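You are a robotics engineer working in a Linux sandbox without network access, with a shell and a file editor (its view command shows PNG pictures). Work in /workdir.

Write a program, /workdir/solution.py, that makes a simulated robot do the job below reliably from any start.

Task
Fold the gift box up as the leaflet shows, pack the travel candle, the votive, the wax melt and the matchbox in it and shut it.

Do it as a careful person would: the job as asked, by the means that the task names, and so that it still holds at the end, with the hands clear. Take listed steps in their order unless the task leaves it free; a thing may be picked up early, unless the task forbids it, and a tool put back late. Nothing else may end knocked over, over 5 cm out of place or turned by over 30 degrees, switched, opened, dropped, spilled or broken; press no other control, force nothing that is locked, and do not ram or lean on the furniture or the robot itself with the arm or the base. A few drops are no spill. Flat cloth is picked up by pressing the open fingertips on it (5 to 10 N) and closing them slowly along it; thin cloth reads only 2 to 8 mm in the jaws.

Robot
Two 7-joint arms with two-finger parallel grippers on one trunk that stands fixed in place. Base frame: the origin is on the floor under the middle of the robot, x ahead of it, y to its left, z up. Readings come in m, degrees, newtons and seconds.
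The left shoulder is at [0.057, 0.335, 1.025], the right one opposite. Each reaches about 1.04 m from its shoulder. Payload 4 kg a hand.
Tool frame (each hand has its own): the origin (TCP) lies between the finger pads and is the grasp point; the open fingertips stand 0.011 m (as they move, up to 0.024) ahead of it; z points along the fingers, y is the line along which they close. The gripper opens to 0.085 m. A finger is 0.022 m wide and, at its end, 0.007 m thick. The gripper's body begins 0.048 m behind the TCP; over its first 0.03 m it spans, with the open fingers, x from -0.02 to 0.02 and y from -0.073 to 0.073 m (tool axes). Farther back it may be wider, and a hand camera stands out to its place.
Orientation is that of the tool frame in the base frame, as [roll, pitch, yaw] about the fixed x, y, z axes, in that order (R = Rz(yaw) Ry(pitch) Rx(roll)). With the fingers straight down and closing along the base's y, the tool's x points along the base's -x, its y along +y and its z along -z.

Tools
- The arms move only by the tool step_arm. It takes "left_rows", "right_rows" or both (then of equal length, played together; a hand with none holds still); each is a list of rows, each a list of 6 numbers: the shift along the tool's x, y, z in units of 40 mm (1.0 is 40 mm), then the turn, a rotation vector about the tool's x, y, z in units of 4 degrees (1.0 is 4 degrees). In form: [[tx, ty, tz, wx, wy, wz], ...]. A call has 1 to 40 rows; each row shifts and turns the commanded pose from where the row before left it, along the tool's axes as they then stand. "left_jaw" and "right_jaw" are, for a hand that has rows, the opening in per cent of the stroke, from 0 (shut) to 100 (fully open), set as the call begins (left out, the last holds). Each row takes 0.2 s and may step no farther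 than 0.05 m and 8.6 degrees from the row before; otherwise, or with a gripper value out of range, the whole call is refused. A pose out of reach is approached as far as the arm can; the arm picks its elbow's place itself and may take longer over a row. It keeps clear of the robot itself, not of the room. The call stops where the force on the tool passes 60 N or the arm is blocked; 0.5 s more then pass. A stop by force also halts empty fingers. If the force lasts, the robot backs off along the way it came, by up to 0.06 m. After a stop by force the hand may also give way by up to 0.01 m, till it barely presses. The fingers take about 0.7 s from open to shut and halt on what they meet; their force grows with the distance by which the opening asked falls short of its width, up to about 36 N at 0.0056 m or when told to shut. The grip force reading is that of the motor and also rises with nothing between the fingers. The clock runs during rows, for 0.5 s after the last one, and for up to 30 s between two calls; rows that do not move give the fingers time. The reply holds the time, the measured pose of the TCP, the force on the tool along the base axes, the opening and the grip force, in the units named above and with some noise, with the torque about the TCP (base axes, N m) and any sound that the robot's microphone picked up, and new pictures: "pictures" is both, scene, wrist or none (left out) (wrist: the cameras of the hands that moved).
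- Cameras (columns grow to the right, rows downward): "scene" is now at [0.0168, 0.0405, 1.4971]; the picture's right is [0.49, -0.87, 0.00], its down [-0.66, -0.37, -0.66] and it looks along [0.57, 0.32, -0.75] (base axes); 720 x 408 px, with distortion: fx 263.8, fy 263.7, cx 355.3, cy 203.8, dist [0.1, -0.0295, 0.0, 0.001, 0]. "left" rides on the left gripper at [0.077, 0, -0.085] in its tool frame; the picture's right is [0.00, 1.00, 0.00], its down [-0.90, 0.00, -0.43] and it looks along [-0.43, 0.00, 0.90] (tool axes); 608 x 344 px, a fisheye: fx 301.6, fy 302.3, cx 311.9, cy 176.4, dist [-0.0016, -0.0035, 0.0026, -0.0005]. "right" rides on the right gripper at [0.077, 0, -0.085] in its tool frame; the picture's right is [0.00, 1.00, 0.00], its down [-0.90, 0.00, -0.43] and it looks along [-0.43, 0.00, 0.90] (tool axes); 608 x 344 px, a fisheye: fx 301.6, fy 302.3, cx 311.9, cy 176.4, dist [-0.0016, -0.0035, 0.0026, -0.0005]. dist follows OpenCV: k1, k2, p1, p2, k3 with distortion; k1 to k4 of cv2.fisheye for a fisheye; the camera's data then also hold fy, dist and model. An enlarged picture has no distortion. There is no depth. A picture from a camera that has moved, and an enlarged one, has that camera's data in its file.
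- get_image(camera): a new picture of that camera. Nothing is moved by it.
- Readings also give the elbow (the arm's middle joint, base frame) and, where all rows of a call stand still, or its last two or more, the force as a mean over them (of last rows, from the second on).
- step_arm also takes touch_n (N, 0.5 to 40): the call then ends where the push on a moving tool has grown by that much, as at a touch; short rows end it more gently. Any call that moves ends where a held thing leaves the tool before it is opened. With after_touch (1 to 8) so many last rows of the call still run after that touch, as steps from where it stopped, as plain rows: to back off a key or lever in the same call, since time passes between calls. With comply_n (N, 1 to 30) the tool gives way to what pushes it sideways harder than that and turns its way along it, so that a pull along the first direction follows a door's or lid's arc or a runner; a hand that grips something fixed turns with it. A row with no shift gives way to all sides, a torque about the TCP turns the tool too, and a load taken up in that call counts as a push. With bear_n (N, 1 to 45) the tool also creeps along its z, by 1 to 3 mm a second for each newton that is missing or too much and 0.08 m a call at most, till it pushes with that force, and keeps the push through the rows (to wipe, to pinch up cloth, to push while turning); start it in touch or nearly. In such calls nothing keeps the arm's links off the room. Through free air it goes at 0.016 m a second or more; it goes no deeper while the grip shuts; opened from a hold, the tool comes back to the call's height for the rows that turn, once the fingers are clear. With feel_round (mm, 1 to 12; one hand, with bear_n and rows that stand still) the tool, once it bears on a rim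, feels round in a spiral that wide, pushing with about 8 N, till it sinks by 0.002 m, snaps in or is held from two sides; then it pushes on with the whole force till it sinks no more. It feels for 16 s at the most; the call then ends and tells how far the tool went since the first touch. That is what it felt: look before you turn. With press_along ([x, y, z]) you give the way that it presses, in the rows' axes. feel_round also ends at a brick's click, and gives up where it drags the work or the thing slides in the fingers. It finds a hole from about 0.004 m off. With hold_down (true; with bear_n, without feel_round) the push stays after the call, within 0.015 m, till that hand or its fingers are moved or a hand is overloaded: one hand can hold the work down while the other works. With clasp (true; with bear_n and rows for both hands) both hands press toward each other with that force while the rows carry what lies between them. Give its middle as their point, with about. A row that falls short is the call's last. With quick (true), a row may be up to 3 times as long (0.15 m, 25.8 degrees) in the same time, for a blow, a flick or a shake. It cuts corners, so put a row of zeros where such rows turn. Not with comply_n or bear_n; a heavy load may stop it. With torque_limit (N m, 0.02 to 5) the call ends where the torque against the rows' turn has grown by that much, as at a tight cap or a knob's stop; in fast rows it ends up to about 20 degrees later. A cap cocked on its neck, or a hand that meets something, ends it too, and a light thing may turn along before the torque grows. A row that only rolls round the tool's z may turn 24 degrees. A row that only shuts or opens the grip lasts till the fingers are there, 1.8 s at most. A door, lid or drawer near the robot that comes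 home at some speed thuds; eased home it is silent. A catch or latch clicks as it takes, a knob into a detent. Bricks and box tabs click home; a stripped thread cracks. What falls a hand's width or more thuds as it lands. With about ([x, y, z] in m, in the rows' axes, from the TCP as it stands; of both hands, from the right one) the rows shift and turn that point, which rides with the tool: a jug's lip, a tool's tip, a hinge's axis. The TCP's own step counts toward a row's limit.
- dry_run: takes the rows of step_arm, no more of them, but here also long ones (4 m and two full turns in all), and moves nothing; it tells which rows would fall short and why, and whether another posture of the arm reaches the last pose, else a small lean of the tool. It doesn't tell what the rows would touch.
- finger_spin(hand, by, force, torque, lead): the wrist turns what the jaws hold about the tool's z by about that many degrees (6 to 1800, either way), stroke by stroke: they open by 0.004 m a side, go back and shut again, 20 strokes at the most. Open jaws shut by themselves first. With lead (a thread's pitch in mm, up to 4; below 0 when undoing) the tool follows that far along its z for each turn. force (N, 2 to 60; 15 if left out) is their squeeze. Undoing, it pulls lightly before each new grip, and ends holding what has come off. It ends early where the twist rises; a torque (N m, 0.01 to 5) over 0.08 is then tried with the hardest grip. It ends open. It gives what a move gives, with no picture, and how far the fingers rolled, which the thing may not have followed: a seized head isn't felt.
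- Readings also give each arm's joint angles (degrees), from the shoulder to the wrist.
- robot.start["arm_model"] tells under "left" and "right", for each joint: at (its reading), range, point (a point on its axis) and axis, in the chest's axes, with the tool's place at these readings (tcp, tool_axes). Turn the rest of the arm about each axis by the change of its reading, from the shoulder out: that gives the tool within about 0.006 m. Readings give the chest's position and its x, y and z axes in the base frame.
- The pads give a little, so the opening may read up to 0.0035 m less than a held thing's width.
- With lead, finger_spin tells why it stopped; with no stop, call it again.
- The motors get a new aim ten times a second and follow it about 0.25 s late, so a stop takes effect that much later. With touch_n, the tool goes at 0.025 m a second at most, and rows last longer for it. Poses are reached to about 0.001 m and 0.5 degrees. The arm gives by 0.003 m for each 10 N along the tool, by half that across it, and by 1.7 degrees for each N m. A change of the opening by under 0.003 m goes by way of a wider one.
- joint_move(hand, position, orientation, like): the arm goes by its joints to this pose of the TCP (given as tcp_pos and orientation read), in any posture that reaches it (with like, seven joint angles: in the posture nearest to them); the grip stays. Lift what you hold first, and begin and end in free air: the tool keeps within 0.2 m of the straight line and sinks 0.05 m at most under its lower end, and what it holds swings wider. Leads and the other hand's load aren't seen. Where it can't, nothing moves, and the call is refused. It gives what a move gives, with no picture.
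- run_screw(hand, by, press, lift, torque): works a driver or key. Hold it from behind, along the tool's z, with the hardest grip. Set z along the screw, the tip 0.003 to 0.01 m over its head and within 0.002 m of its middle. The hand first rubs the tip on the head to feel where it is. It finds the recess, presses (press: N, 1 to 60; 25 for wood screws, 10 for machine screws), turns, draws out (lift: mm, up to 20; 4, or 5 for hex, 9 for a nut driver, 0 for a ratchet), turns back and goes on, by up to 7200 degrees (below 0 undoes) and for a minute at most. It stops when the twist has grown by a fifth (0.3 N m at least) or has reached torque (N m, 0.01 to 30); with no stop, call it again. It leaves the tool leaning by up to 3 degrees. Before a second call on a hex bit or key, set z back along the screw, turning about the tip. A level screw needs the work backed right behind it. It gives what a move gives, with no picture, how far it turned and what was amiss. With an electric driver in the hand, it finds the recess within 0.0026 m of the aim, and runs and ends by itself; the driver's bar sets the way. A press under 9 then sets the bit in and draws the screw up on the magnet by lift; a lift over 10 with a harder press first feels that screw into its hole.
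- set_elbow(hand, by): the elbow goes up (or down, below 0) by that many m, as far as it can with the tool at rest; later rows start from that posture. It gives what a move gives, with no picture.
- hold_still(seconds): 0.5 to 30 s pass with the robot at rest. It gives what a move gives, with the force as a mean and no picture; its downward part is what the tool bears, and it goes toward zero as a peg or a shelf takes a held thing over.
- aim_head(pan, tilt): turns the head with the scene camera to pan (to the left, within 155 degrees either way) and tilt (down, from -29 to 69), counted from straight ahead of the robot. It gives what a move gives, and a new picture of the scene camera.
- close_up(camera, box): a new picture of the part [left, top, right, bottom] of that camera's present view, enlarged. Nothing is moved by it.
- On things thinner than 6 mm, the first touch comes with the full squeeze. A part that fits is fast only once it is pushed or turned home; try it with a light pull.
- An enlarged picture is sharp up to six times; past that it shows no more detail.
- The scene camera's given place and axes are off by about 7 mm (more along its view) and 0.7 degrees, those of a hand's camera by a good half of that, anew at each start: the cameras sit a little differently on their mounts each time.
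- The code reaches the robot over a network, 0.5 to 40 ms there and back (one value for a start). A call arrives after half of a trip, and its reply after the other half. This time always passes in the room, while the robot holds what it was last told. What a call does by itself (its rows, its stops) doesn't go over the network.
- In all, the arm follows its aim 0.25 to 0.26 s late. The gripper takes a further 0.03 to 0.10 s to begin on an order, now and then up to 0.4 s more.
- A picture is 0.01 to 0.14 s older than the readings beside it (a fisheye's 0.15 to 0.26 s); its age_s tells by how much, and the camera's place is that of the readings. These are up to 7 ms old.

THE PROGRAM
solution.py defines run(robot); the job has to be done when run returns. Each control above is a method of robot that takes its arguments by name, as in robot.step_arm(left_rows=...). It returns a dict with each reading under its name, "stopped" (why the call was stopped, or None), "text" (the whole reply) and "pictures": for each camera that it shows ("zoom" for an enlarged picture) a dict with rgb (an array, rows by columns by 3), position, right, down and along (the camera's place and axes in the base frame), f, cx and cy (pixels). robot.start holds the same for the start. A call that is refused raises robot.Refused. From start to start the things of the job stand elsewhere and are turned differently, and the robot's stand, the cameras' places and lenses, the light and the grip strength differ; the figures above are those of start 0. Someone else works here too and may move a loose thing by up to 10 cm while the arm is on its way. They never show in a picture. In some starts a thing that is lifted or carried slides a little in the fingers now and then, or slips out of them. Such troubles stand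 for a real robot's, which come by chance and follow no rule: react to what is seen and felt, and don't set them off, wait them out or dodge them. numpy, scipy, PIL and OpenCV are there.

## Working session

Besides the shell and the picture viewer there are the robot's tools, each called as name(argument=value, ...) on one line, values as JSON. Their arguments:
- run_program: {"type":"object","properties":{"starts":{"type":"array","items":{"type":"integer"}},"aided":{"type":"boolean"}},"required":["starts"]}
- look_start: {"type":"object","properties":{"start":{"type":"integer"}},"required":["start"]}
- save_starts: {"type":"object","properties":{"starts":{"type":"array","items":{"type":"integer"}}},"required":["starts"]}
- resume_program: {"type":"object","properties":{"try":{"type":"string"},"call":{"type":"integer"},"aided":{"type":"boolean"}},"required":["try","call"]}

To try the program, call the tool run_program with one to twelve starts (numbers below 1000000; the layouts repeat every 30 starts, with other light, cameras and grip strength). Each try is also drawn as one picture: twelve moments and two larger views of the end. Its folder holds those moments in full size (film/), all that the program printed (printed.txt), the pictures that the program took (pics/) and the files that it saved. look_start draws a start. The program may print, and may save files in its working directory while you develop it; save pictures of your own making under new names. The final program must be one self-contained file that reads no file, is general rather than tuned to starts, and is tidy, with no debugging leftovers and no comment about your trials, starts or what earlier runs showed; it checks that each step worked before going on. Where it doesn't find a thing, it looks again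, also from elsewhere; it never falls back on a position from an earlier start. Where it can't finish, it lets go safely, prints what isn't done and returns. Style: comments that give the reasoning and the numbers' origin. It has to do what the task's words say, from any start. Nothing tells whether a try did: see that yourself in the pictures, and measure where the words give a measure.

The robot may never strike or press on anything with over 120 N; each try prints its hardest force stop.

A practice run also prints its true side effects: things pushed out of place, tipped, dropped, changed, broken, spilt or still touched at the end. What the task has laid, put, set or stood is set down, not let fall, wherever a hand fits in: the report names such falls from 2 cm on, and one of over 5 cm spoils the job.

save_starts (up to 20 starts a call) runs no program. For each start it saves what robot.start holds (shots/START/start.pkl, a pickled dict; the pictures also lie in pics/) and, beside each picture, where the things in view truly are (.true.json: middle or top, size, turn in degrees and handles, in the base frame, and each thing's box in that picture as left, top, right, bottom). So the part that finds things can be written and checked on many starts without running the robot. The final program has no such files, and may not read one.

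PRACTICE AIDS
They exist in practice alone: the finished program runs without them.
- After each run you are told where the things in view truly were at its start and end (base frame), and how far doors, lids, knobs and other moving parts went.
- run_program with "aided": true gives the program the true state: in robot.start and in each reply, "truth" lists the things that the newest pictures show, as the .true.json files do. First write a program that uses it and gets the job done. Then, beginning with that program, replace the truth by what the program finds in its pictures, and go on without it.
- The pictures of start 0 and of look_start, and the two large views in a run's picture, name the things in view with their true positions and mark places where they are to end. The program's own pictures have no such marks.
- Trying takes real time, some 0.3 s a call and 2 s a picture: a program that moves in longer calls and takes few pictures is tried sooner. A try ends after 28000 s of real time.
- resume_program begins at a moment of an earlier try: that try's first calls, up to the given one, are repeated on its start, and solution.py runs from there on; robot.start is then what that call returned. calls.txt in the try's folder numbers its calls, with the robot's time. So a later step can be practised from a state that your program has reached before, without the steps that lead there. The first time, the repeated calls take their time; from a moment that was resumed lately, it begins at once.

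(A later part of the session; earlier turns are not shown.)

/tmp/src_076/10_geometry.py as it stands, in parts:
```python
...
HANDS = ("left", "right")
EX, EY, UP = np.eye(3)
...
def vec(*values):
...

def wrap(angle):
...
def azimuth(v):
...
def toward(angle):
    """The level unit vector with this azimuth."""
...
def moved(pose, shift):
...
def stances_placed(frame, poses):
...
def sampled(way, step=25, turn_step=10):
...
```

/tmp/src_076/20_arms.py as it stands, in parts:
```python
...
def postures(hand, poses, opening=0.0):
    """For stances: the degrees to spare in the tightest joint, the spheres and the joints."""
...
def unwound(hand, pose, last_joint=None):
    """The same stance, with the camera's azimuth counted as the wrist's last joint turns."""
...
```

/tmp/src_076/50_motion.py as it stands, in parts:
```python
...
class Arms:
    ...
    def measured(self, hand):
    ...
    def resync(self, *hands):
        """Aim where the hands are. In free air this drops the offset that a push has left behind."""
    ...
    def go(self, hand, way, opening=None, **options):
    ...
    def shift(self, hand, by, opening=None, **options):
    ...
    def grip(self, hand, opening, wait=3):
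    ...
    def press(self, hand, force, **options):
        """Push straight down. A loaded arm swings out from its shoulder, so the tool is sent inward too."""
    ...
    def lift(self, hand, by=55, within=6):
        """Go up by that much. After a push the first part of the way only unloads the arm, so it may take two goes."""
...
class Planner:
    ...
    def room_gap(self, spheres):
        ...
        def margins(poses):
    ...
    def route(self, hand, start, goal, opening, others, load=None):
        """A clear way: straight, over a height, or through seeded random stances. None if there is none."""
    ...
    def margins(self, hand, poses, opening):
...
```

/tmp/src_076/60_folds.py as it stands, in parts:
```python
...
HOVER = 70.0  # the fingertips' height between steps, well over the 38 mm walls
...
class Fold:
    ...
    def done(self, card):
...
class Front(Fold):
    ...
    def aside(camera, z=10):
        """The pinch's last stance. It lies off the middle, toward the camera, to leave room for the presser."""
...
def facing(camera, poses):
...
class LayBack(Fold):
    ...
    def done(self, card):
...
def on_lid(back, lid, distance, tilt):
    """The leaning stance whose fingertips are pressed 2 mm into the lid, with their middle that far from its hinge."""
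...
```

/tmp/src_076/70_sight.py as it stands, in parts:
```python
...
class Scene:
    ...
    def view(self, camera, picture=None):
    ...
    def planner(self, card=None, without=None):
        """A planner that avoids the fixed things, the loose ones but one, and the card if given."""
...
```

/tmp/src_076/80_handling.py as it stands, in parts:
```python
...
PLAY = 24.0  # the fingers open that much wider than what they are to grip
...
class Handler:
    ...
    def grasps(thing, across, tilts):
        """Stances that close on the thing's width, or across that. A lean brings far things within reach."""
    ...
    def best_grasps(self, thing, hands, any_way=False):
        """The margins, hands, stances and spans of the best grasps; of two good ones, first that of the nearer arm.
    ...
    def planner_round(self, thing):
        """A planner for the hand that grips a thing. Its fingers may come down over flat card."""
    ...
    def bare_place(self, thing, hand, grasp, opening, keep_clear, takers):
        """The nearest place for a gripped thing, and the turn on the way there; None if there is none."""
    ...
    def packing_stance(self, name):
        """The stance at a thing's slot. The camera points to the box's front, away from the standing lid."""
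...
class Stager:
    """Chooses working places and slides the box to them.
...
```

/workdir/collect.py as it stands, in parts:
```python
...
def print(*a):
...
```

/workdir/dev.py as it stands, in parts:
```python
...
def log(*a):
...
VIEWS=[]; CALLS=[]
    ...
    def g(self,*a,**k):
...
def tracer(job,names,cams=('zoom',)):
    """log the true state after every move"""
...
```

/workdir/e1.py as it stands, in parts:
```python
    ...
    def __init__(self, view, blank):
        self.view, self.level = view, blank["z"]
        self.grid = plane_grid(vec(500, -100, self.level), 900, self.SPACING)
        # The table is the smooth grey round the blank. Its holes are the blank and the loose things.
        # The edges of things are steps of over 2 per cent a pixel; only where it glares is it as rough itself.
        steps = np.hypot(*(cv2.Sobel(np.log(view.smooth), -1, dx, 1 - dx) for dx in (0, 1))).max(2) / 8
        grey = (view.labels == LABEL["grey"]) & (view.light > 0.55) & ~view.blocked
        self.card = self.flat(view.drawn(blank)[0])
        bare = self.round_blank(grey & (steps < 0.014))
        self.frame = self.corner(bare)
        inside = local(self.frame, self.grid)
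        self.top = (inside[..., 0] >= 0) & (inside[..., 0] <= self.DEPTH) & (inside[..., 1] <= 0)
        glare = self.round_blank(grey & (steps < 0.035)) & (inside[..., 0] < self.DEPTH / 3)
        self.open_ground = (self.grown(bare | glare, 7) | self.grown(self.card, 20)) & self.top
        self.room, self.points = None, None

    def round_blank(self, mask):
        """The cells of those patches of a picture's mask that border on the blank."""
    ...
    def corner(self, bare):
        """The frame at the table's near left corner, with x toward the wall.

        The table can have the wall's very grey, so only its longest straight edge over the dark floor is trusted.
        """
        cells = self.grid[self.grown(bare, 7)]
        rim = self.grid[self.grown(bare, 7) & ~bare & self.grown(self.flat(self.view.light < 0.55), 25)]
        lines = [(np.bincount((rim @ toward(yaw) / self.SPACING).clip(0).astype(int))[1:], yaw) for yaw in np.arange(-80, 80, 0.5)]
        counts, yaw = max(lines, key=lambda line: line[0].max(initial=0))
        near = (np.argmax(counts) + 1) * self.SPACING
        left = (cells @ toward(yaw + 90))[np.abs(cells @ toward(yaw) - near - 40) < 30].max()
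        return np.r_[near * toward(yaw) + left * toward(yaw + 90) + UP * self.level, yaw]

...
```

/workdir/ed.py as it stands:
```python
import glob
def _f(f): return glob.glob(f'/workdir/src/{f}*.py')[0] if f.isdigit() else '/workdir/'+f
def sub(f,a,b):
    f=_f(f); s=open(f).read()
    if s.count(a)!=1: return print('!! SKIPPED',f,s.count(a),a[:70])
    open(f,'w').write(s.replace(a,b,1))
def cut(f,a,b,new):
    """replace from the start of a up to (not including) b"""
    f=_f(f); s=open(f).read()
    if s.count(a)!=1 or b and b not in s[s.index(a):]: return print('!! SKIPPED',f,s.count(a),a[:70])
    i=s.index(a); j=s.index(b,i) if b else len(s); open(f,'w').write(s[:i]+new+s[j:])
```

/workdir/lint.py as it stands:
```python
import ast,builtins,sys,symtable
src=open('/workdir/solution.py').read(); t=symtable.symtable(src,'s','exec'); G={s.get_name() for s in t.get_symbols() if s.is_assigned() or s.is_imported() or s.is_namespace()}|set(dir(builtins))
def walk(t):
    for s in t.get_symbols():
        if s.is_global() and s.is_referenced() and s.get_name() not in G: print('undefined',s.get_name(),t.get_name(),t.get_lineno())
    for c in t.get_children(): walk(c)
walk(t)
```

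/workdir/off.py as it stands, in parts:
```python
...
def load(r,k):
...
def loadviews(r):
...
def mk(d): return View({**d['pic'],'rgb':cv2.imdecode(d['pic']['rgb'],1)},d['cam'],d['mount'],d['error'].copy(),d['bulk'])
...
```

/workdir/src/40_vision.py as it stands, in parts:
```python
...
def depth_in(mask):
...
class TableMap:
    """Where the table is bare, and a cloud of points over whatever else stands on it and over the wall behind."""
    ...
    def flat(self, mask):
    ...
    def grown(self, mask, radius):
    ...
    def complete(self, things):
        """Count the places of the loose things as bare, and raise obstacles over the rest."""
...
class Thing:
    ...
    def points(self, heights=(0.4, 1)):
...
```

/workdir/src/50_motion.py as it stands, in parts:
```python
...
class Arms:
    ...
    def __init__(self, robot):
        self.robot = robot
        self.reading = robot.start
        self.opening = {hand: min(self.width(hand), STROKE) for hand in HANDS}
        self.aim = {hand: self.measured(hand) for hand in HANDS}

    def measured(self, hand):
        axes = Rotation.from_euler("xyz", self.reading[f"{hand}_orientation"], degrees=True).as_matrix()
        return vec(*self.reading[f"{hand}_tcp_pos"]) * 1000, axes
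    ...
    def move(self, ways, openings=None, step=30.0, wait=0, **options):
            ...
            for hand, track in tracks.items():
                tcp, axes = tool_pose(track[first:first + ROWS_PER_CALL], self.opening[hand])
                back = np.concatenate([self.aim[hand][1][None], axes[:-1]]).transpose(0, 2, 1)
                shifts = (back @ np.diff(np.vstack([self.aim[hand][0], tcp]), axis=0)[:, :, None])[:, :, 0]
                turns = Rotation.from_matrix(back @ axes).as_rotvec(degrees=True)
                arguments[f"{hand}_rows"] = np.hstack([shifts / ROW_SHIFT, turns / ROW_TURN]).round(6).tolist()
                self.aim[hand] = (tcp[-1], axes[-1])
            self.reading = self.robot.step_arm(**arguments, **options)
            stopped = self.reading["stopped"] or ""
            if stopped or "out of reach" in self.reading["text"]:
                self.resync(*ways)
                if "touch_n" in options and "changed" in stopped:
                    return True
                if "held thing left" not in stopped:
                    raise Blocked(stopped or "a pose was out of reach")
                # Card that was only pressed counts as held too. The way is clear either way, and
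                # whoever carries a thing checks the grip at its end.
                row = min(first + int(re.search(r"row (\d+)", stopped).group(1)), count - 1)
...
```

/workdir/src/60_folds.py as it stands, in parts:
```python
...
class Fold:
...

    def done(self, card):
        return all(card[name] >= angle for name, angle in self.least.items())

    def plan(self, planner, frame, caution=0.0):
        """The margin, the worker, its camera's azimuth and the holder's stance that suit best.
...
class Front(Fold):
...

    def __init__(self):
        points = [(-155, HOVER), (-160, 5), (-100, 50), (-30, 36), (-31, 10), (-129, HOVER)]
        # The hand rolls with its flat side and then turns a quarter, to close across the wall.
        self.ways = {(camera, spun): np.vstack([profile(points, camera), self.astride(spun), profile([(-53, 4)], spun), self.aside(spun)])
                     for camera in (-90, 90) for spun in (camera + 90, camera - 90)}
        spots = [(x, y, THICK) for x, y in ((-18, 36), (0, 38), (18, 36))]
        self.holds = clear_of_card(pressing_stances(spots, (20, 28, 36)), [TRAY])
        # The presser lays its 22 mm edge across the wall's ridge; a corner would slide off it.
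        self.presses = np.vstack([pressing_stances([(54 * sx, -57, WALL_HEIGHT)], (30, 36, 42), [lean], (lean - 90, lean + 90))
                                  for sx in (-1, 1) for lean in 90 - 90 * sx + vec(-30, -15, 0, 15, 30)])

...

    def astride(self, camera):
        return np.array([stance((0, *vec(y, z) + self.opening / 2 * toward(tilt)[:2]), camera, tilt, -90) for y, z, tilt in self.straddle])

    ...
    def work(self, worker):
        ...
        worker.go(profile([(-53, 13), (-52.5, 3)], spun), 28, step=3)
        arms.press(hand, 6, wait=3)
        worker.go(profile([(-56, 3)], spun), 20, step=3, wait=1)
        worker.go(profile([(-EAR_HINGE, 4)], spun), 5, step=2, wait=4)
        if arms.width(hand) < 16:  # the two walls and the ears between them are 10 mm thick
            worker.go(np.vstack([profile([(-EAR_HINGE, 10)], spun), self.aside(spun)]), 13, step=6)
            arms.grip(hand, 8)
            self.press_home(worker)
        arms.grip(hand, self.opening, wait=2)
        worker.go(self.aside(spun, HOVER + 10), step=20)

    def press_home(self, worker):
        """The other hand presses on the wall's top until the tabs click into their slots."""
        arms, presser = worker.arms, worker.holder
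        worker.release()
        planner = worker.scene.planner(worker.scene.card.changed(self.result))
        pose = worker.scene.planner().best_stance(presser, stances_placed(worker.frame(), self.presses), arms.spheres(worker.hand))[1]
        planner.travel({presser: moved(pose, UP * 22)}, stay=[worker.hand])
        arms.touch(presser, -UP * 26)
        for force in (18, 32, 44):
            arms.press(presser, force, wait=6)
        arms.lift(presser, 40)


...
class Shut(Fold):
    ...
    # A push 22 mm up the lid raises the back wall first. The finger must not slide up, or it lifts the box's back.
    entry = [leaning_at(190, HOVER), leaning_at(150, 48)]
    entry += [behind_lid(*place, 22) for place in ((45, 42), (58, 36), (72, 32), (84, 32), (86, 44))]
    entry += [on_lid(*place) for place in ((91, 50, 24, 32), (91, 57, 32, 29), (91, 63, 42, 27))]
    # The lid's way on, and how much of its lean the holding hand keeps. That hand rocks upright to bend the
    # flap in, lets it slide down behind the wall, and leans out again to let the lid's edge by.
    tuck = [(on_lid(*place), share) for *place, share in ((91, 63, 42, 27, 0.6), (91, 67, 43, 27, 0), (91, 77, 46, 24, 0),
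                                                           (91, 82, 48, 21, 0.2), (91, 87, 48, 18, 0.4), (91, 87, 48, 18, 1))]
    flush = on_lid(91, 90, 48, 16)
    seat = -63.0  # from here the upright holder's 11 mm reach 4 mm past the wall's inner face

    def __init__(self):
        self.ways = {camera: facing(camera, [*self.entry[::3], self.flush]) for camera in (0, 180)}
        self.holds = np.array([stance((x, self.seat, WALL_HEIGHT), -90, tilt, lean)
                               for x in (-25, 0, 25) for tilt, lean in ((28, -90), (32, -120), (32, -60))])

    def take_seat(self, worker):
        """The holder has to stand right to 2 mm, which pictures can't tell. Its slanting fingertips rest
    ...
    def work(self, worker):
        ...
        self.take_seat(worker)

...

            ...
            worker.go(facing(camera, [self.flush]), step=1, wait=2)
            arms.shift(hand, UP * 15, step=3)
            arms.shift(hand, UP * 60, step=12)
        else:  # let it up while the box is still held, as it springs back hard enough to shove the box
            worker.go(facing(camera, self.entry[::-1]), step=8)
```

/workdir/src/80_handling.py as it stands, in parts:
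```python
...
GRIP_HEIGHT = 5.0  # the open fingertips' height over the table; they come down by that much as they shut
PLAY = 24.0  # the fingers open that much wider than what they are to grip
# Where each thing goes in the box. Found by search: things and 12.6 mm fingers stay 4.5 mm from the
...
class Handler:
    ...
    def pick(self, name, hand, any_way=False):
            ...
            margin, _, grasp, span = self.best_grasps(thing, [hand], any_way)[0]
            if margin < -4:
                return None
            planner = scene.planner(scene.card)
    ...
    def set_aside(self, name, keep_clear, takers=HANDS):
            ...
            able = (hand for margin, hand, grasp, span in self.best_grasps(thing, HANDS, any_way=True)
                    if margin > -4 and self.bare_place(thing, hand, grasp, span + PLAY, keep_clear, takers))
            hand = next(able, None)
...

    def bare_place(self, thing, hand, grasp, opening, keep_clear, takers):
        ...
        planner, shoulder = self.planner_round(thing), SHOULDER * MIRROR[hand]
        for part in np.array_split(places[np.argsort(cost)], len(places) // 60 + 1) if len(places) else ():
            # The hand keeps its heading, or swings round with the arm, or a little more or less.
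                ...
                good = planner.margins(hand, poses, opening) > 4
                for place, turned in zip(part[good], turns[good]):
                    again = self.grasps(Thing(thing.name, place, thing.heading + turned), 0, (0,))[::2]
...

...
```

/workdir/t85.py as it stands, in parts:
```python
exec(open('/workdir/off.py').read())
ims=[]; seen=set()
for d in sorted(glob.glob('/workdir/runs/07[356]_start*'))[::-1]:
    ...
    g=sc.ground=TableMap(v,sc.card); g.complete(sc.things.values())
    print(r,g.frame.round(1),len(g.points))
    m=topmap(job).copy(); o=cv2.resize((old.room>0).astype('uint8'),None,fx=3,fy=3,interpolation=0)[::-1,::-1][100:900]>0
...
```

View /workdir/pics/m.png

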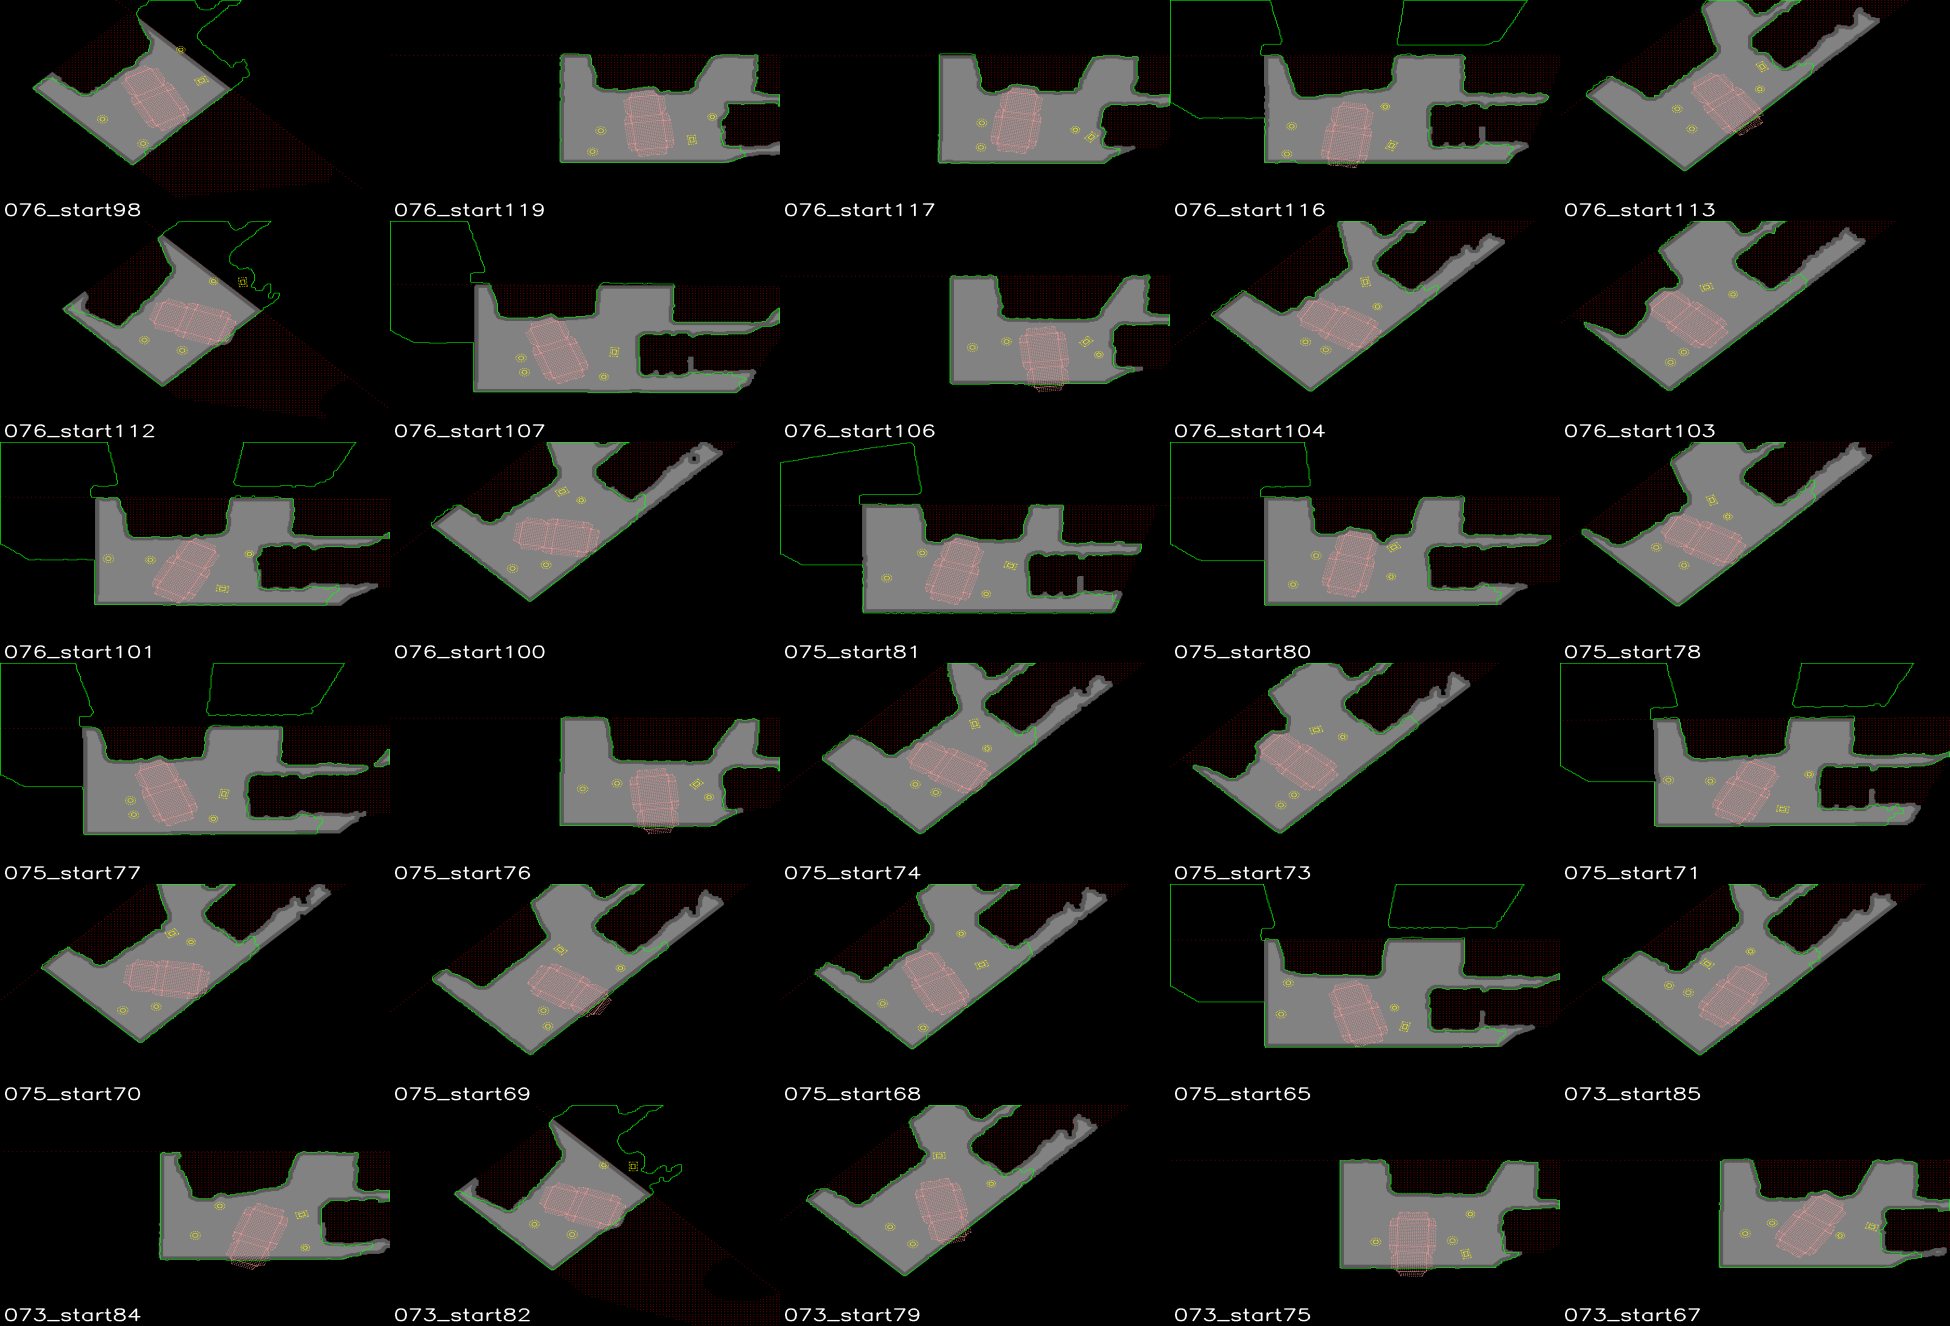

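```bash
cd /workdir && cat > e2.py <<'E'
from ed import *
sub('40','''        bare = self.round_blank(grey & (steps < 0.014))
        self.frame = self.corner(bare)
''','''        smooth, rough = (self.grown(self.round_blank(grey & (steps < limit)), 7) for limit in (0.014, 0.04))
        self.frame = self.corner(rough)
''')
sub('40','''        glare = self.round_blank(grey & (steps < 0.035)) & (inside[..., 0] < self.DEPTH / 3)
        self.open_ground = (self.grown(bare | glare, 7) | self.grown(self.card, 20)) & self.top
''','''        glare = rough & (inside[..., 0] < self.DEPTH / 3)  # farther back stand the pale leaflets
        self.open_ground = (smooth | glare | self.grown(self.card, 20)) & self.top
''')
cut('40','''        cells = self.grid[self.grown(bare, 7)]''','''        return np.r_[near * toward''','''        cells = self.grid[bare]
        rim = self.grid[bare & (depth_in(bare) < 2.5) & self.grown(self.flat(self.view.light < 0.55), 25)]
        yaws, distances = np.arange(-80, 80, 0.5), np.arange(50, 700, 2.5)
        counts = np.array([(np.abs((rim @ toward(yaw))[:, None] - distances - 3) < 6).sum(0) for yaw in yaws])
        row, column = np.unravel_index(np.argmax(counts), counts.shape)
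        yaw, near = yaws[row], distances[column]
        DBG.append((counts.max(), counts[np.abs(yaws - yaw) > 20].max(), counts[:, np.abs(distances - near) > 100].max()))
        left = (cells @ toward(yaw + 90))[np.abs(cells @ toward(yaw) - near - 40) < 30].max()
''')
E
python3 e2.py; sed -i 's/^ims=\[\]; seen=set()/ims=[]; DBG=[]/; s/print(r,g.frame.round(1),len(g.points))/print(r,g.frame.round(1),len(g.points),*DBG[-1])/' t85.py; python3 t85.py
```

```text
076_start98 [236.4 191.4 739.4  45. ] 25150 492 135 135
076_start119 [257.5  15.  739.6   0. ] 15309 324 41 42
076_start117 [252.5  70.  739.6   0. ] 15104 320 76 59
076_start116 [247.5 365.  739.6   0. ] 22650 399 51 99
076_start113 [201.4 226.4 739.6  45. ] 27286 417 65 67
076_start112 [233.9  48.9 739.8  45. ] 26905 493 274 116
076_start107 [202.5 415.  739.6   0. ] 23412 488 70 130
076_start106 [252.5  15.  739.7   0. ] 16525 235 35 50
076_start104 [199.3 154.3 739.5  45. ] 29746 453 130 130
076_start103 [201.8 296.8 739.5  45. ] 27284 525 44 60
076_start101 [252.5 370.  739.6   0. ] 24360 466 84 117
076_start100 [271.4 156.4 739.7  45. ] 22465 472 104 104
075_start81 [202.5 420.  739.7   0. ] 21036 471 58 102
075_start80 [252.5 370.  739.6   0. ] 24392 438 62 87
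075_start78 [236.8 261.8 739.6  45. ] 25741 505 54 62
075_start77 [202.5 420.  739.6   0. ] 25173 499 45 91
075_start76 [252.5  15.  739.7   0. ] 16471 228 41 49
075_start74 [197.8 152.6 739.7  45.5] 29626 459 161 161
075_start73 [201.8 296.8 739.9  45. ] 27257 508 48 71
075_start71 [252.5 365.  739.7   0. ] 22372 478 76 111
075_start70 [272.7 152.6 739.5  45.5] 22860 442 215 215
075_start69 [197.8 152.6 739.5  45.5] 28022 403 118 118
075_start68 [236.4 191.4 739.6  45. ] 24789 493 143 143
075_start65 [252.5 365.  739.5   0. ] 22998 433 65 120
073_start85 [196.8 156.8 739.9  45. ] 28288 502 131 131
073_start84 [302.5  65.  739.6   0. ] 16953 291 58 54
073_start82 [233.9  48.9 739.9  45. ] 27941 446 268 104
073_start79 [201.4 226.4 739.5  45. ] 26204 433 47 62
073_start75 [252.5  15.  739.7   0. ] 14466 228 39 46
073_start67 [252.5  65.  739.9   0. ] 15551 340 55 53
073_start66 [198.9 228.9 739.6  45. ] 25025 404 59 60
073_start63 [302.5 415.  739.6   0. ] 22523 443 76 134
```

View /workdir/pics/m.png

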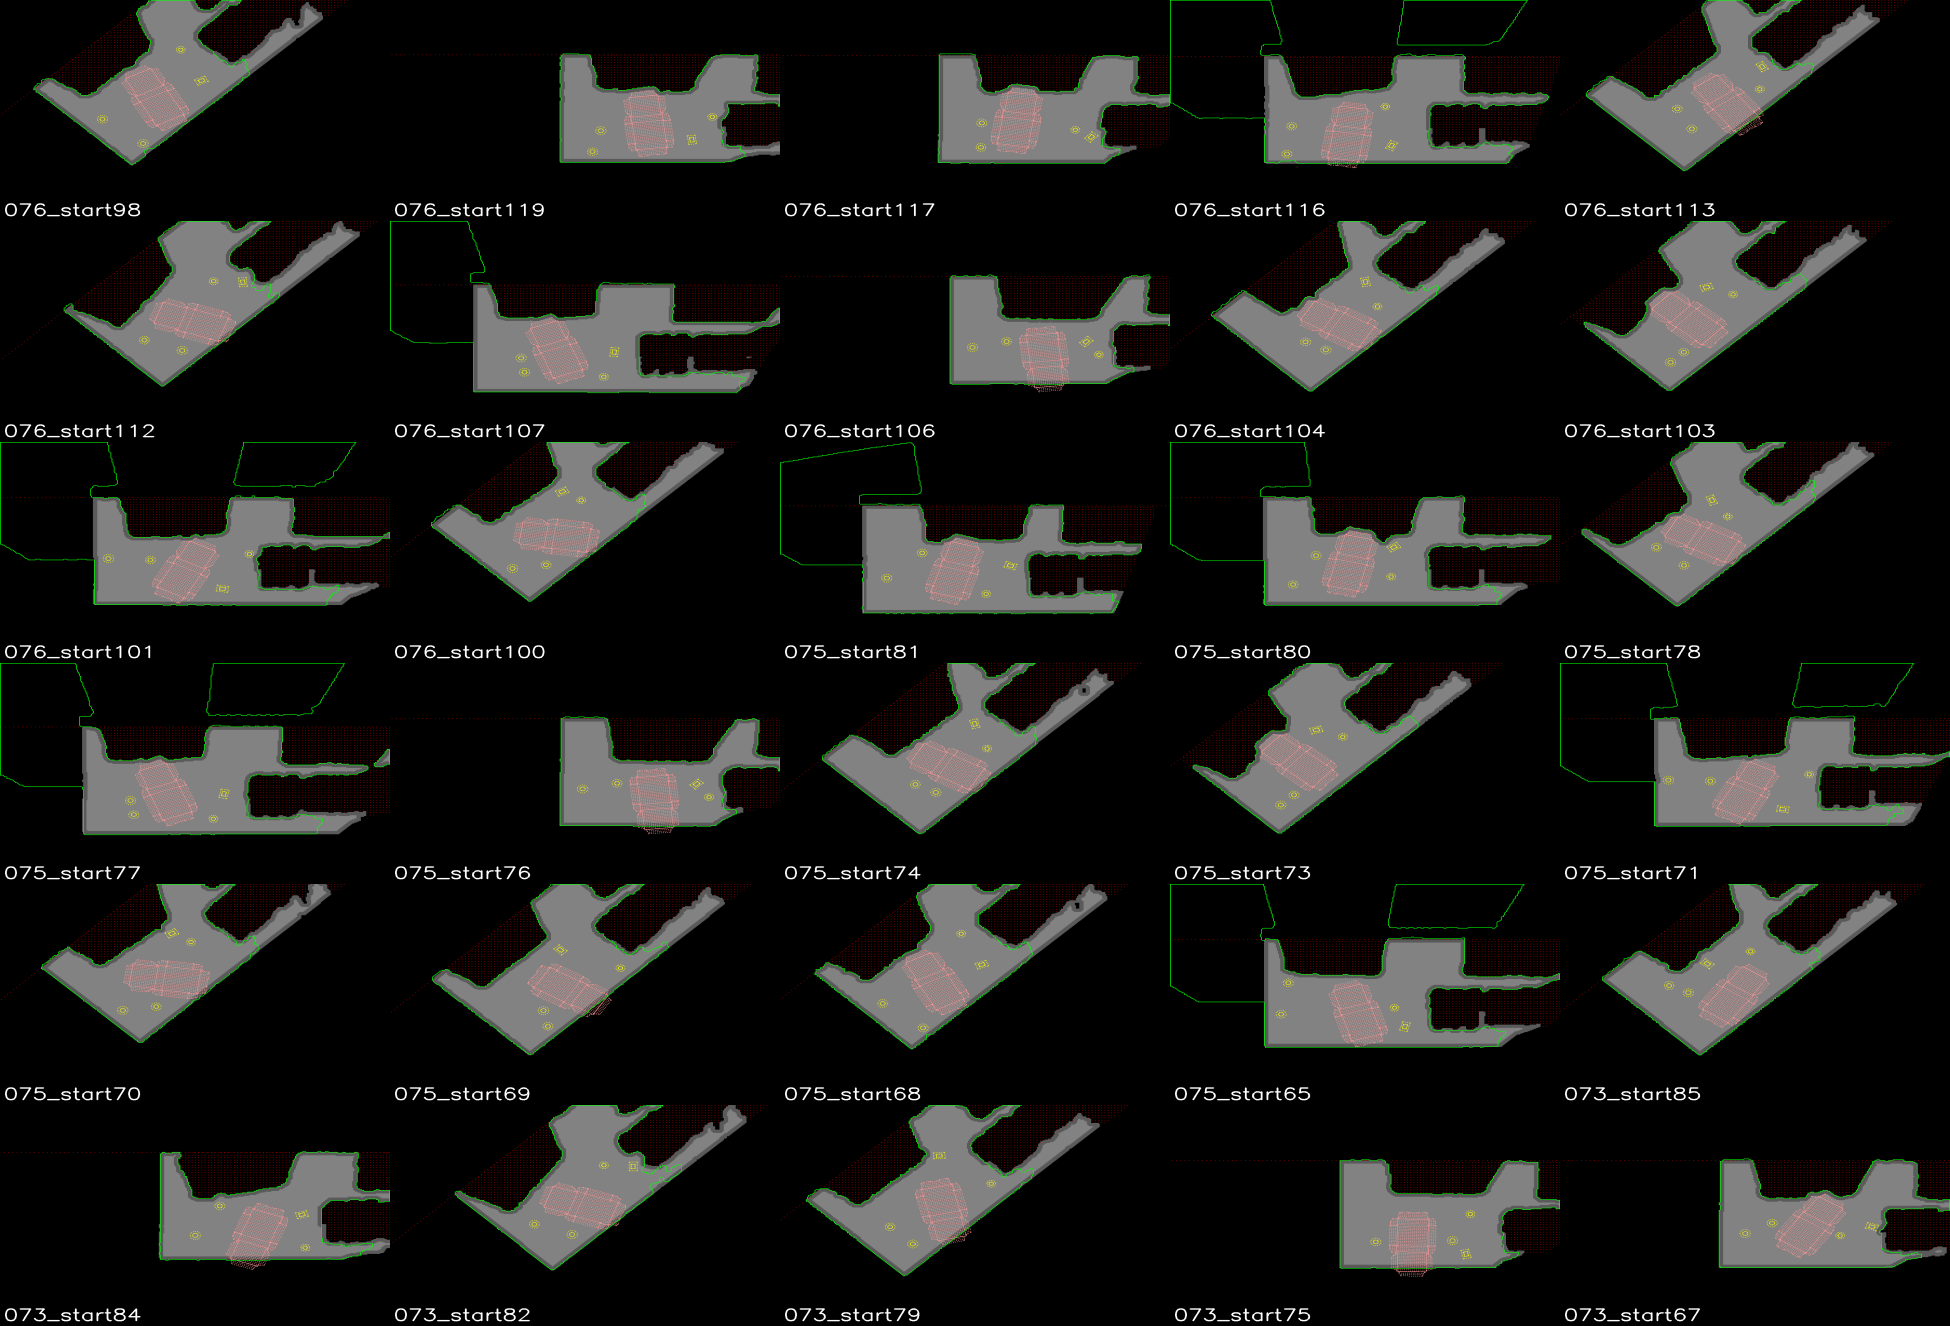

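```bash
cd /workdir && sed -i '/DBG.append/d' src/40_*.py && cat >> off.py <<'E'
def remap(job,r):
    V=[v for v in loadviews(r) if v['cam']=='scene' and v['pic'].get('dist') is not None]
    sc=job.scene; v=mk(V[-1]); j1=load(r,1); v.error[:]=j1.scene.errors['scene']
    sc.ground=TableMap(v,j1.scene.card); sc.ground.complete(j1.scene.things.values()); job.stager=Stager(sc,job.handler); return job
E
cat > t83.py <<'E'
exec(open('/workdir/off.py').read())
job=remap(load('076_start112',99),'076_start112'); h=job.handler; t=job.scene.things['matchbox']
pl=h.planner_round(t)
for hand in ('right',):
  for across,span in ((0,t.width),(90,t.length)):
    P=h.grasps(t,across,range(0,55,6))
    sp,sph,j=postures(hand,P,span+PLAY); g=pl.room_gap(sph)
    for k in np.argsort(-np.minimum(2*sp,g))[:4]:
        d,i=pl.tree.query(sph[k][:,:3]); w=np.argmin(d-sph[k][:,3])
        print(hand,across,P[k].round(),round(sp[k],1),round(g[k],1),w,sph[k][w].round(),pl.points[i[w]].round())
import json
print([ (x['name'],x.get('middle'),x.get('size')) for x in VIEWS[:0]])
T=loadviews('076_start112')[3]['truth']; print([(n,t.get('centre'),t.get('size'),t.get('yaw')) for n,t in T.items() if 'shelf' in n or n=='matchbox'])
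E
python3 t83.py
```

```text
right 0 [ 870. -319.  748.  -30.   -3.    5.] 11.5 27.1 6 [ 836. -370.  815.   22.] [ 875. -400.  812.]
right 0 [ 870. -319.  747.  -24.   -2.    5.] 25.3 22.4 6 [ 843. -370.  818.   22.] [ 875. -400.  812.]
right 0 [ 870. -319.  747.  -18.   -2.    5.] 10.7 13.3 18 [ 866. -344.  922.   34.] [ 890. -385.  920.]
right 0 [ 870. -319.  749.  -36.   -3.    5.] -1.2 29.5 0 [ 866. -352.  758.   11.] [ 890. -385.  758.]
right 90 [ 869. -318.  746.    1.  -12.   95.] -20.0 -28.3 14 [ 874. -371.  995.   50.] [ 890. -385.  992.]
right 90 [ 869. -320.  747.   -2.   24.   95.] -20.0 18.8 6 [ 917. -286.  813.   22.] [ 950. -310.  812.]
right 90 [ 869. -320.  748.   -3.   30.   95.] -20.0 23.5 6 [ 916. -280.  811.   22.] [ 950. -310.  812.]
right 90 [ 869. -320.  747.   -2.   24.  275.] -20.0 15.5 16 [ 872. -348.  878.   26.] [ 890. -385.  884.]
[]
[('matchbox', [0.872, -0.321, 0.748], [0.053, 0.036, 0.017], 5.0)]
```

```bash
cd /workdir && cat > e3.py <<'E'
from ed import *
sub('50','''        self.aim = {hand: self.measured(hand) for hand in HANDS}

''','''        self.aim = {hand: self.measured(hand) for hand in HANDS}
        self.clicks = 0  # how many the microphone has picked up

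''')
sub('50','''            stopped = self.reading["stopped"] or ""
''','''            self.clicks += "".join(re.findall(r"heard:.*", self.reading["text"])).count("click")
            stopped = self.reading["stopped"] or ""
''')
sub('60','''    def __init__(self):
        points = [(-155, HOVER)''','''    def __init__(self):
        self.locked = False
        points = [(-155, HOVER)''')
sub('60','''    def astride(self, camera):''','''    def done(self, card):
        return self.locked and super().done(card)

    def astride(self, camera):''')
sub('60','''        arms.grip(hand, self.opening, wait=2)
        worker.go(self.aside(spun, HOVER + 10), step=20)
''','''        # A wall that isn't locked springs apart, and would hang in fingers that are less than wide open.
        arms.grip(hand, self.opening if self.locked else 70, wait=3)
        worker.go(self.aside(spun, HOVER + 10), step=20)
''')
sub('60','''        for force in (18, 32, 44):
            arms.press(presser, force, wait=6)
        arms.lift(presser, 40)
''','''        clicks = arms.clicks
        for force in (18, 32, 44):
            arms.press(presser, force, wait=6, hold_down=True)
        # Tabs that stand beside their slots, or are held up by the pinch, drop in as it is eased and renewed.
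        for opening in (12, 3, 14, 3, 17, 3):
            if arms.clicks < clicks + 2:
                arms.grip(worker.hand, opening, wait=5)
        self.locked = arms.clicks > clicks
        arms.lift(presser, 40)
''')
sub('60','''    flush = on_lid(91, 90, 48, 16)
''','''    flush = on_lid(91, 90, 48, 16)
    # Let go, the back wall springs back by 3 to 6 degrees, and the lid may ride up meanwhile. A second push settles it.
    settle = on_lid(88, 93, 85, 16)
''')
sub('60','''            arms.shift(hand, UP * 15, step=3)
            arms.shift(hand, UP * 60, step=12)
''','''            worker.go(facing(camera, [moved(self.flush, UP * 15), moved(self.settle, UP * 15)]), step=4)
            worker.go(facing(camera, [self.settle]), step=2, wait=2)
            arms.shift(hand, UP * 10, step=3)
            arms.shift(hand, UP * 65, step=12)
''')
sub('60','''facing(camera, [*self.entry[::3], self.flush])''','''facing(camera, [*self.entry[::3], self.flush, self.settle])''')
# grasps
sub('80','''PLAY = 24.0''','''WORST_GRASP = -15.0  # a margin that the reserves in the arm's model and in the map still cover
PLAY = 24.0''')
sub('80','''            if margin < -4:
                return None''','''            if margin < WORST_GRASP:
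                return None''')
sub('80','''                    if margin > -4 and self.bare_place''','''                    if margin >= WORST_GRASP and self.bare_place''')
cut('80','''        for part in np.array_split(places[np.argsort(cost)]''','''                for place, turned in zip''','''        parts = np.array_split(places[np.argsort(cost)], len(places) // 60 + 1) if len(places) else ()
        for direct, part in itertools.product((True, False), parts):
            # The hand keeps its heading, or swings round with the arm, or more or less than that.
            swings = wrap(azimuth(part - shoulder) - azimuth(thing.foot - shoulder))
            for turns in (0 * swings, *(swings + more for more in (0, 35, -35, 60, -60))):
                poses = np.array([stances_placed(frame, moved(grasp, -thing.foot)) for frame in np.c_[part, turns]])
                good = planner.margins(hand, poses, opening) > 4
                if direct and good.any():  # a leaning hand that is drawn straight in passes through its straight wrist
                    spares = [postures(hand, grasp + share * (poses - grasp), opening)[0] for share in np.linspace(0, 1, 6)]
                    good &= np.min(spares, 0) > min(spares[0][0], 4) - 3
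''')
E
python3 e3.py; cat > tpick.py <<'E'
exec(open('/workdir/off.py').read())
for r,k,name in (('075_start68',99,'votive'),('075_start68',99,'matchbox'),('075_start70',99,'votive'),('075_start70',99,'matchbox'),('075_start73',99,'matchbox'),('075_start74',99,'matchbox'),('073_start79',99,'matchbox'),('076_start112',99,'matchbox'),('076_start113',16,'matchbox'),('076_start98',14,'votive'),('076_start103',14,'votive'),('076_start104',16,'matchbox')):
    job=remap(load(r,k),r); h=job.handler; t=job.scene.things[name]; t0=time.time()
    hands=[hand for hand in HANDS if postures(hand,h.packing_stance(name))[0][0]>-4]
    for m,hand,g,span in h.best_grasps(t,HANDS,True):
        if m>-15:
            p=h.bare_place(t,hand,g,span+PLAY,job.scene.card.points(),hands); way=None
            if p:
                goal=stances_placed(vec(*p[0],p[1]),moved(g,-t.foot)); pl=job.scene.planner(job.scene.card,without=name)
                way=pl.route(hand,unwound(hand,moved(g,UP*48)),unwound(hand,moved(goal,UP*48)),span-8,np.zeros((1,4)),t.points((0,))-g[:3])
            print(r[-3:],name,round(m),hand,g.round(),span,p and np.r_[p[0][:2],p[1]].round(),way is not None and (len(way),len(sampled(way,42,7)),round(way[:,2].max()-740),postures(hand,sampled(way))[2][:,5].min().round()),round(time.time()-t0,1))
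            if p: break
E
python3 tpick.py
```

```text
t68 votive 16 right [945. -28. 750. -38. -38.  45.] 41 [710.  65.  48.] (2, 11, 58, np.float64(34.0)) 1.0
t68 matchbox 16 right [ 752. -129.  745.   -6.   -2.  382.] 53 [ 740. -115.    0.] (2, 2, 53, np.float64(68.0)) 0.0
t70 votive 16 right [892. -82. 748. -26. -15.  30.] 41 [710.  50.   0.] (2, 7, 56, np.float64(23.0)) 0.2
t70 matchbox 12 right [940.   9. 749. -42. -24. 390.] 53 [725.  95.  47.] (2, 10, 57, np.float64(23.0)) 0.1
t73 matchbox 16 left [839. 128. 748. -23.  -8. 380.] 53 [755. 155.   0.] (2, 4, 56, np.float64(42.0)) 0.0
t74 matchbox 16 right [872. -96. 747. -23.  -6.  15.] 36 [710. -55.   0.] (2, 5, 55, np.float64(29.0)) 0.1
t79 matchbox 16 left [933.  68. 749. -48.  -3. 364.] 53 [740. 110.  59.] (2, 12, 57, np.float64(29.0)) 0.1
112 matchbox 16 right [ 870. -319.  747.  -24.   -2.    5.] 36 [ 755. -205.    0.] (2, 5, 55, np.float64(28.0)) 0.0
113 matchbox 16 right [ 837. -130.  747.  -15.   -9.   31.] 36 [695. -10.   0.] (2, 6, 55, np.float64(41.0)) 0.1
t98 votive 16 right [944. -26. 750. -38. -38.  45.] 41 [725.  65.   0.] (3, 8, 58, np.float64(24.0)) 0.3
103 votive 16 left [798.   1. 747. -12.  21. 120.] 41 [740. 110.   0.] (2, 4, 55, np.float64(47.0)) 0.2
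104 matchbox 16 right [ 872. -100.  747.  -23.   -5.   12.] 36 [695.   5.   0.] (2, 6, 55, np.float64(33.0)) 0.1
```

```bash
cd /workdir && cat > e4.py <<'E'
from ed import *
sub('60','''        # A wall that isn't locked springs apart, and would hang in fingers that are less than wide open.
        arms.grip(hand, self.opening if self.locked else 70, wait=3)
''','''        arms.grip(hand, max(self.opening, arms.opening[hand]), wait=2)
''')
sub('60','''        arms.lift(presser, 40)
''','''        arms.lift(presser, 40)
        if not self.locked:  # the walls will spring apart, and the box would hang in fingers that are only half open
            arms.grip(worker.hand, 70)
''')
E
python3 e4.py; cat > x5.py <<'E'
def EXPERIMENT(job):
    arms=job.arms; arms.opening={'left':8,'right':0}; arms.resync(*HANDS)
    trace=tracer(job,['front','top','inner'],('left',))
    trace('start')
    arms.press('right',44,wait=6,hold_down=True); trace('p')
    for o in (12,3,14,3,17,3):
        if arms.clicks<2:
            arms.grip('left',o,wait=5); trace(f'o{o} clicks {arms.clicks}')
    arms.lift('right',40); arms.grip('left',70); trace('end'); log(job.scene.view('right') and '')
E
./B from=076_start117:6 call=237 exp=x5.py
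```

```text
076_start117 call 237
```

resume_program(try="076_start117", call=237, aided=true)

```text
start 117: the program ran to its end; ended at 434 s after 10 calls; force stops 0; side effects: none; picture: runs/077_start117/film.png
truly, at the start (base frame, m): gift box middle [0.46, -0.288, 0.741], turned -98.0 degrees; travel candle middle [0.495, -0.128, 0.753], turned 59.0 degrees; gift box inside top [0.462, -0.288, 0.743], turned -98.0 degrees; votive middle [0.458, -0.564, 0.754], turned -138.0 degrees; wax melt middle [0.347, -0.124, 0.749], turned 96.0 degrees; matchbox middle [0.414, -0.64, 0.748], turned 140.0 degrees; gift box left front ear middle [0.392, -0.188, 0.741], turned to 0.0 degrees (shut 90.0, open 0.0); gift box right back ear middle [0.528, -0.387, 0.741], turned to 0.0 degrees (shut 90.0, open 0.0); gift box left side middle [0.473, -0.199, 0.741], turned to 0.0 degrees (shut 90.0, open 0.0); heart note shelf middle [0.478, -0.743, 0.748], turned 0.0 degrees; gift box right lid wing middle [0.608, -0.389, 0.741], turned to 0.0 degrees (shut 90.0, open 0.0); gift box right side middle [0.448, -0.376, 0.741], turned to 0.0 degrees (shut 90.0, open 0.0); gift box inner wall middle [0.338, -0.27, 0.741], turned to 0.0 degrees (shut 90.0, open 0.0); gift box wall top middle [0.359, -0.273, 0.741], turned to 0.0 degrees (shut 90.0, open 0.0); gift box front wall middle [0.379, -0.276, 0.741], turned to -0.0 degrees (shut 90.0, open 0.0); gift box left back ear middle [0.553, -0.211, 0.741], turned to 0.0 degrees (shut 90.0, open 0.0)
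truly, at the end (base frame, m): gift box middle [0.4, -0.128, 0.741], turned -179.0 degrees; travel candle middle [0.575, -0.039, 0.753], turned 60.0 degrees; gift box inside top [0.4, -0.129, 0.743], turned -179.0 degrees; wax melt middle [0.589, -0.133, 0.749], turned 98.0 degrees; matchbox middle [0.414, -0.64, 0.748], turned 140.0 degrees; gift box left front ear middle [0.45, -0.066, 0.759], turned to 89.4 degrees (shut 90.0, open 0.0); gift box wall top middle [0.399, -0.066, 0.777], turned to 90.1 degrees (shut 90.0, open 0.0); gift box front wall middle [0.399, -0.063, 0.759], turned to 89.1 degrees (shut 90.0, open 0.0); gift box inner wall middle [0.399, -0.07, 0.759], turned to 88.8 degrees (shut 90.0, open 0.0); gift box left side middle [0.472, -0.126, 0.759], turned to 89.2 degrees (shut 90.0, open 0.0); gift box right side middle [0.329, -0.129, 0.759], turned to 89.2 degrees (shut 90.0, open 0.0); gift box left back ear middle [0.453, -0.187, 0.759], turned to 91.0 degrees (shut 90.0, open 0.0); gift box right back ear middle [0.35, -0.189, 0.759], turned to 90.7 degrees (shut 90.0, open 0.0); gift box back wall middle [0.402, -0.209, 0.742], turned to 0.0 degrees (shut 90.0, open 0.0); gift box lid middle [0.403, -0.286, 0.742], turned to -0.0 degrees (shut 90.0, open 0.0); gift box left lid wing middle [0.483, -0.287, 0.742], turned to -0.0 degrees (shut 90.0, open 0.0)
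truly, parts that move: gift box left front ear turns from 90 (shut) to 0 (open) degrees: 0 at the start, -78.9 to 172.1 on the way, 89.4 at the end; gift box right back ear turns from 90 (shut) to 0 (open) degrees: 0 at the start, -78.9 to 172.1 on the way, 90.7 at the end; gift box left side turns from 90 (shut) to 0 (open) degrees: 0 at the start, 0 to 161.4 on the way, 89.2 at the end; gift box right lid wing turns from 90 (shut) to 0 (open) degrees: 0 at the start, 0 to 0.1 on the way, 0.1 at the end; gift box right side turns from 90 (shut) to 0 (open) degrees: 0 at the start, 0 to 161.8 on the way, 89.2 at the end; gift box inner wall turns from 90 (shut) to 0 (open) degrees: 0 at the start, 0 to 120.5 on the way, 88.8 at the end; gift box wall top turns from 90 (shut) to 0 (open) degrees: 0 at the start, 0 to 91.6 on the way, 90.1 at the end; gift box front wall turns from 90 (shut) to 0 (open) degrees: -0 at the start, -0 to 90.7 on the way, 89.1 at the end
```

```bash
cd /workdir; cat $(ls -d runs/077*)/log.txt
```

```text
[238 424s] start L[-25.6 -61.2   6.2]F[-1.  0. -0.] R[ 50.6 -55.   42.9]F[-2. -2. 42.] w9.4,0.1 g35 front=90 top=64 inner=116 box [-1.5  0.9] 0.1
[240 428s] p L[-25.5 -61.2   6. ]F[1. 0. 0.] R[ 50.8 -54.9  42.6]F[-1. -1. 44.] w9.4,0.1 g35 front=90 top=65 inner=115 box [-1.5  0.9] 0.1
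[241 430s]     heard: click, click
[242 430s] o12 clicks 2 L[-25.6 -61.    6.5]F[-0.  0. -0.] R[ 50.8 -53.6  40. ]F[-2.  0. 42.] w11.9,0.1 g0 front=91 top=92 inner=89 box [-1.5  0.9] 0.1
[246 434s] end L[-31.  -61.4  14.6]F[0. 0. 0.] R[ 49.8 -52.6  80.2]F[-0.  0.  0.] w70.6,0.1 g0 front=89 top=90 inner=89 box [2.5 1.9] 1.1
[247 434s] 
```

```bash
cd /workdir && ./B && python3 lint.py
```

```text
(no output)
```

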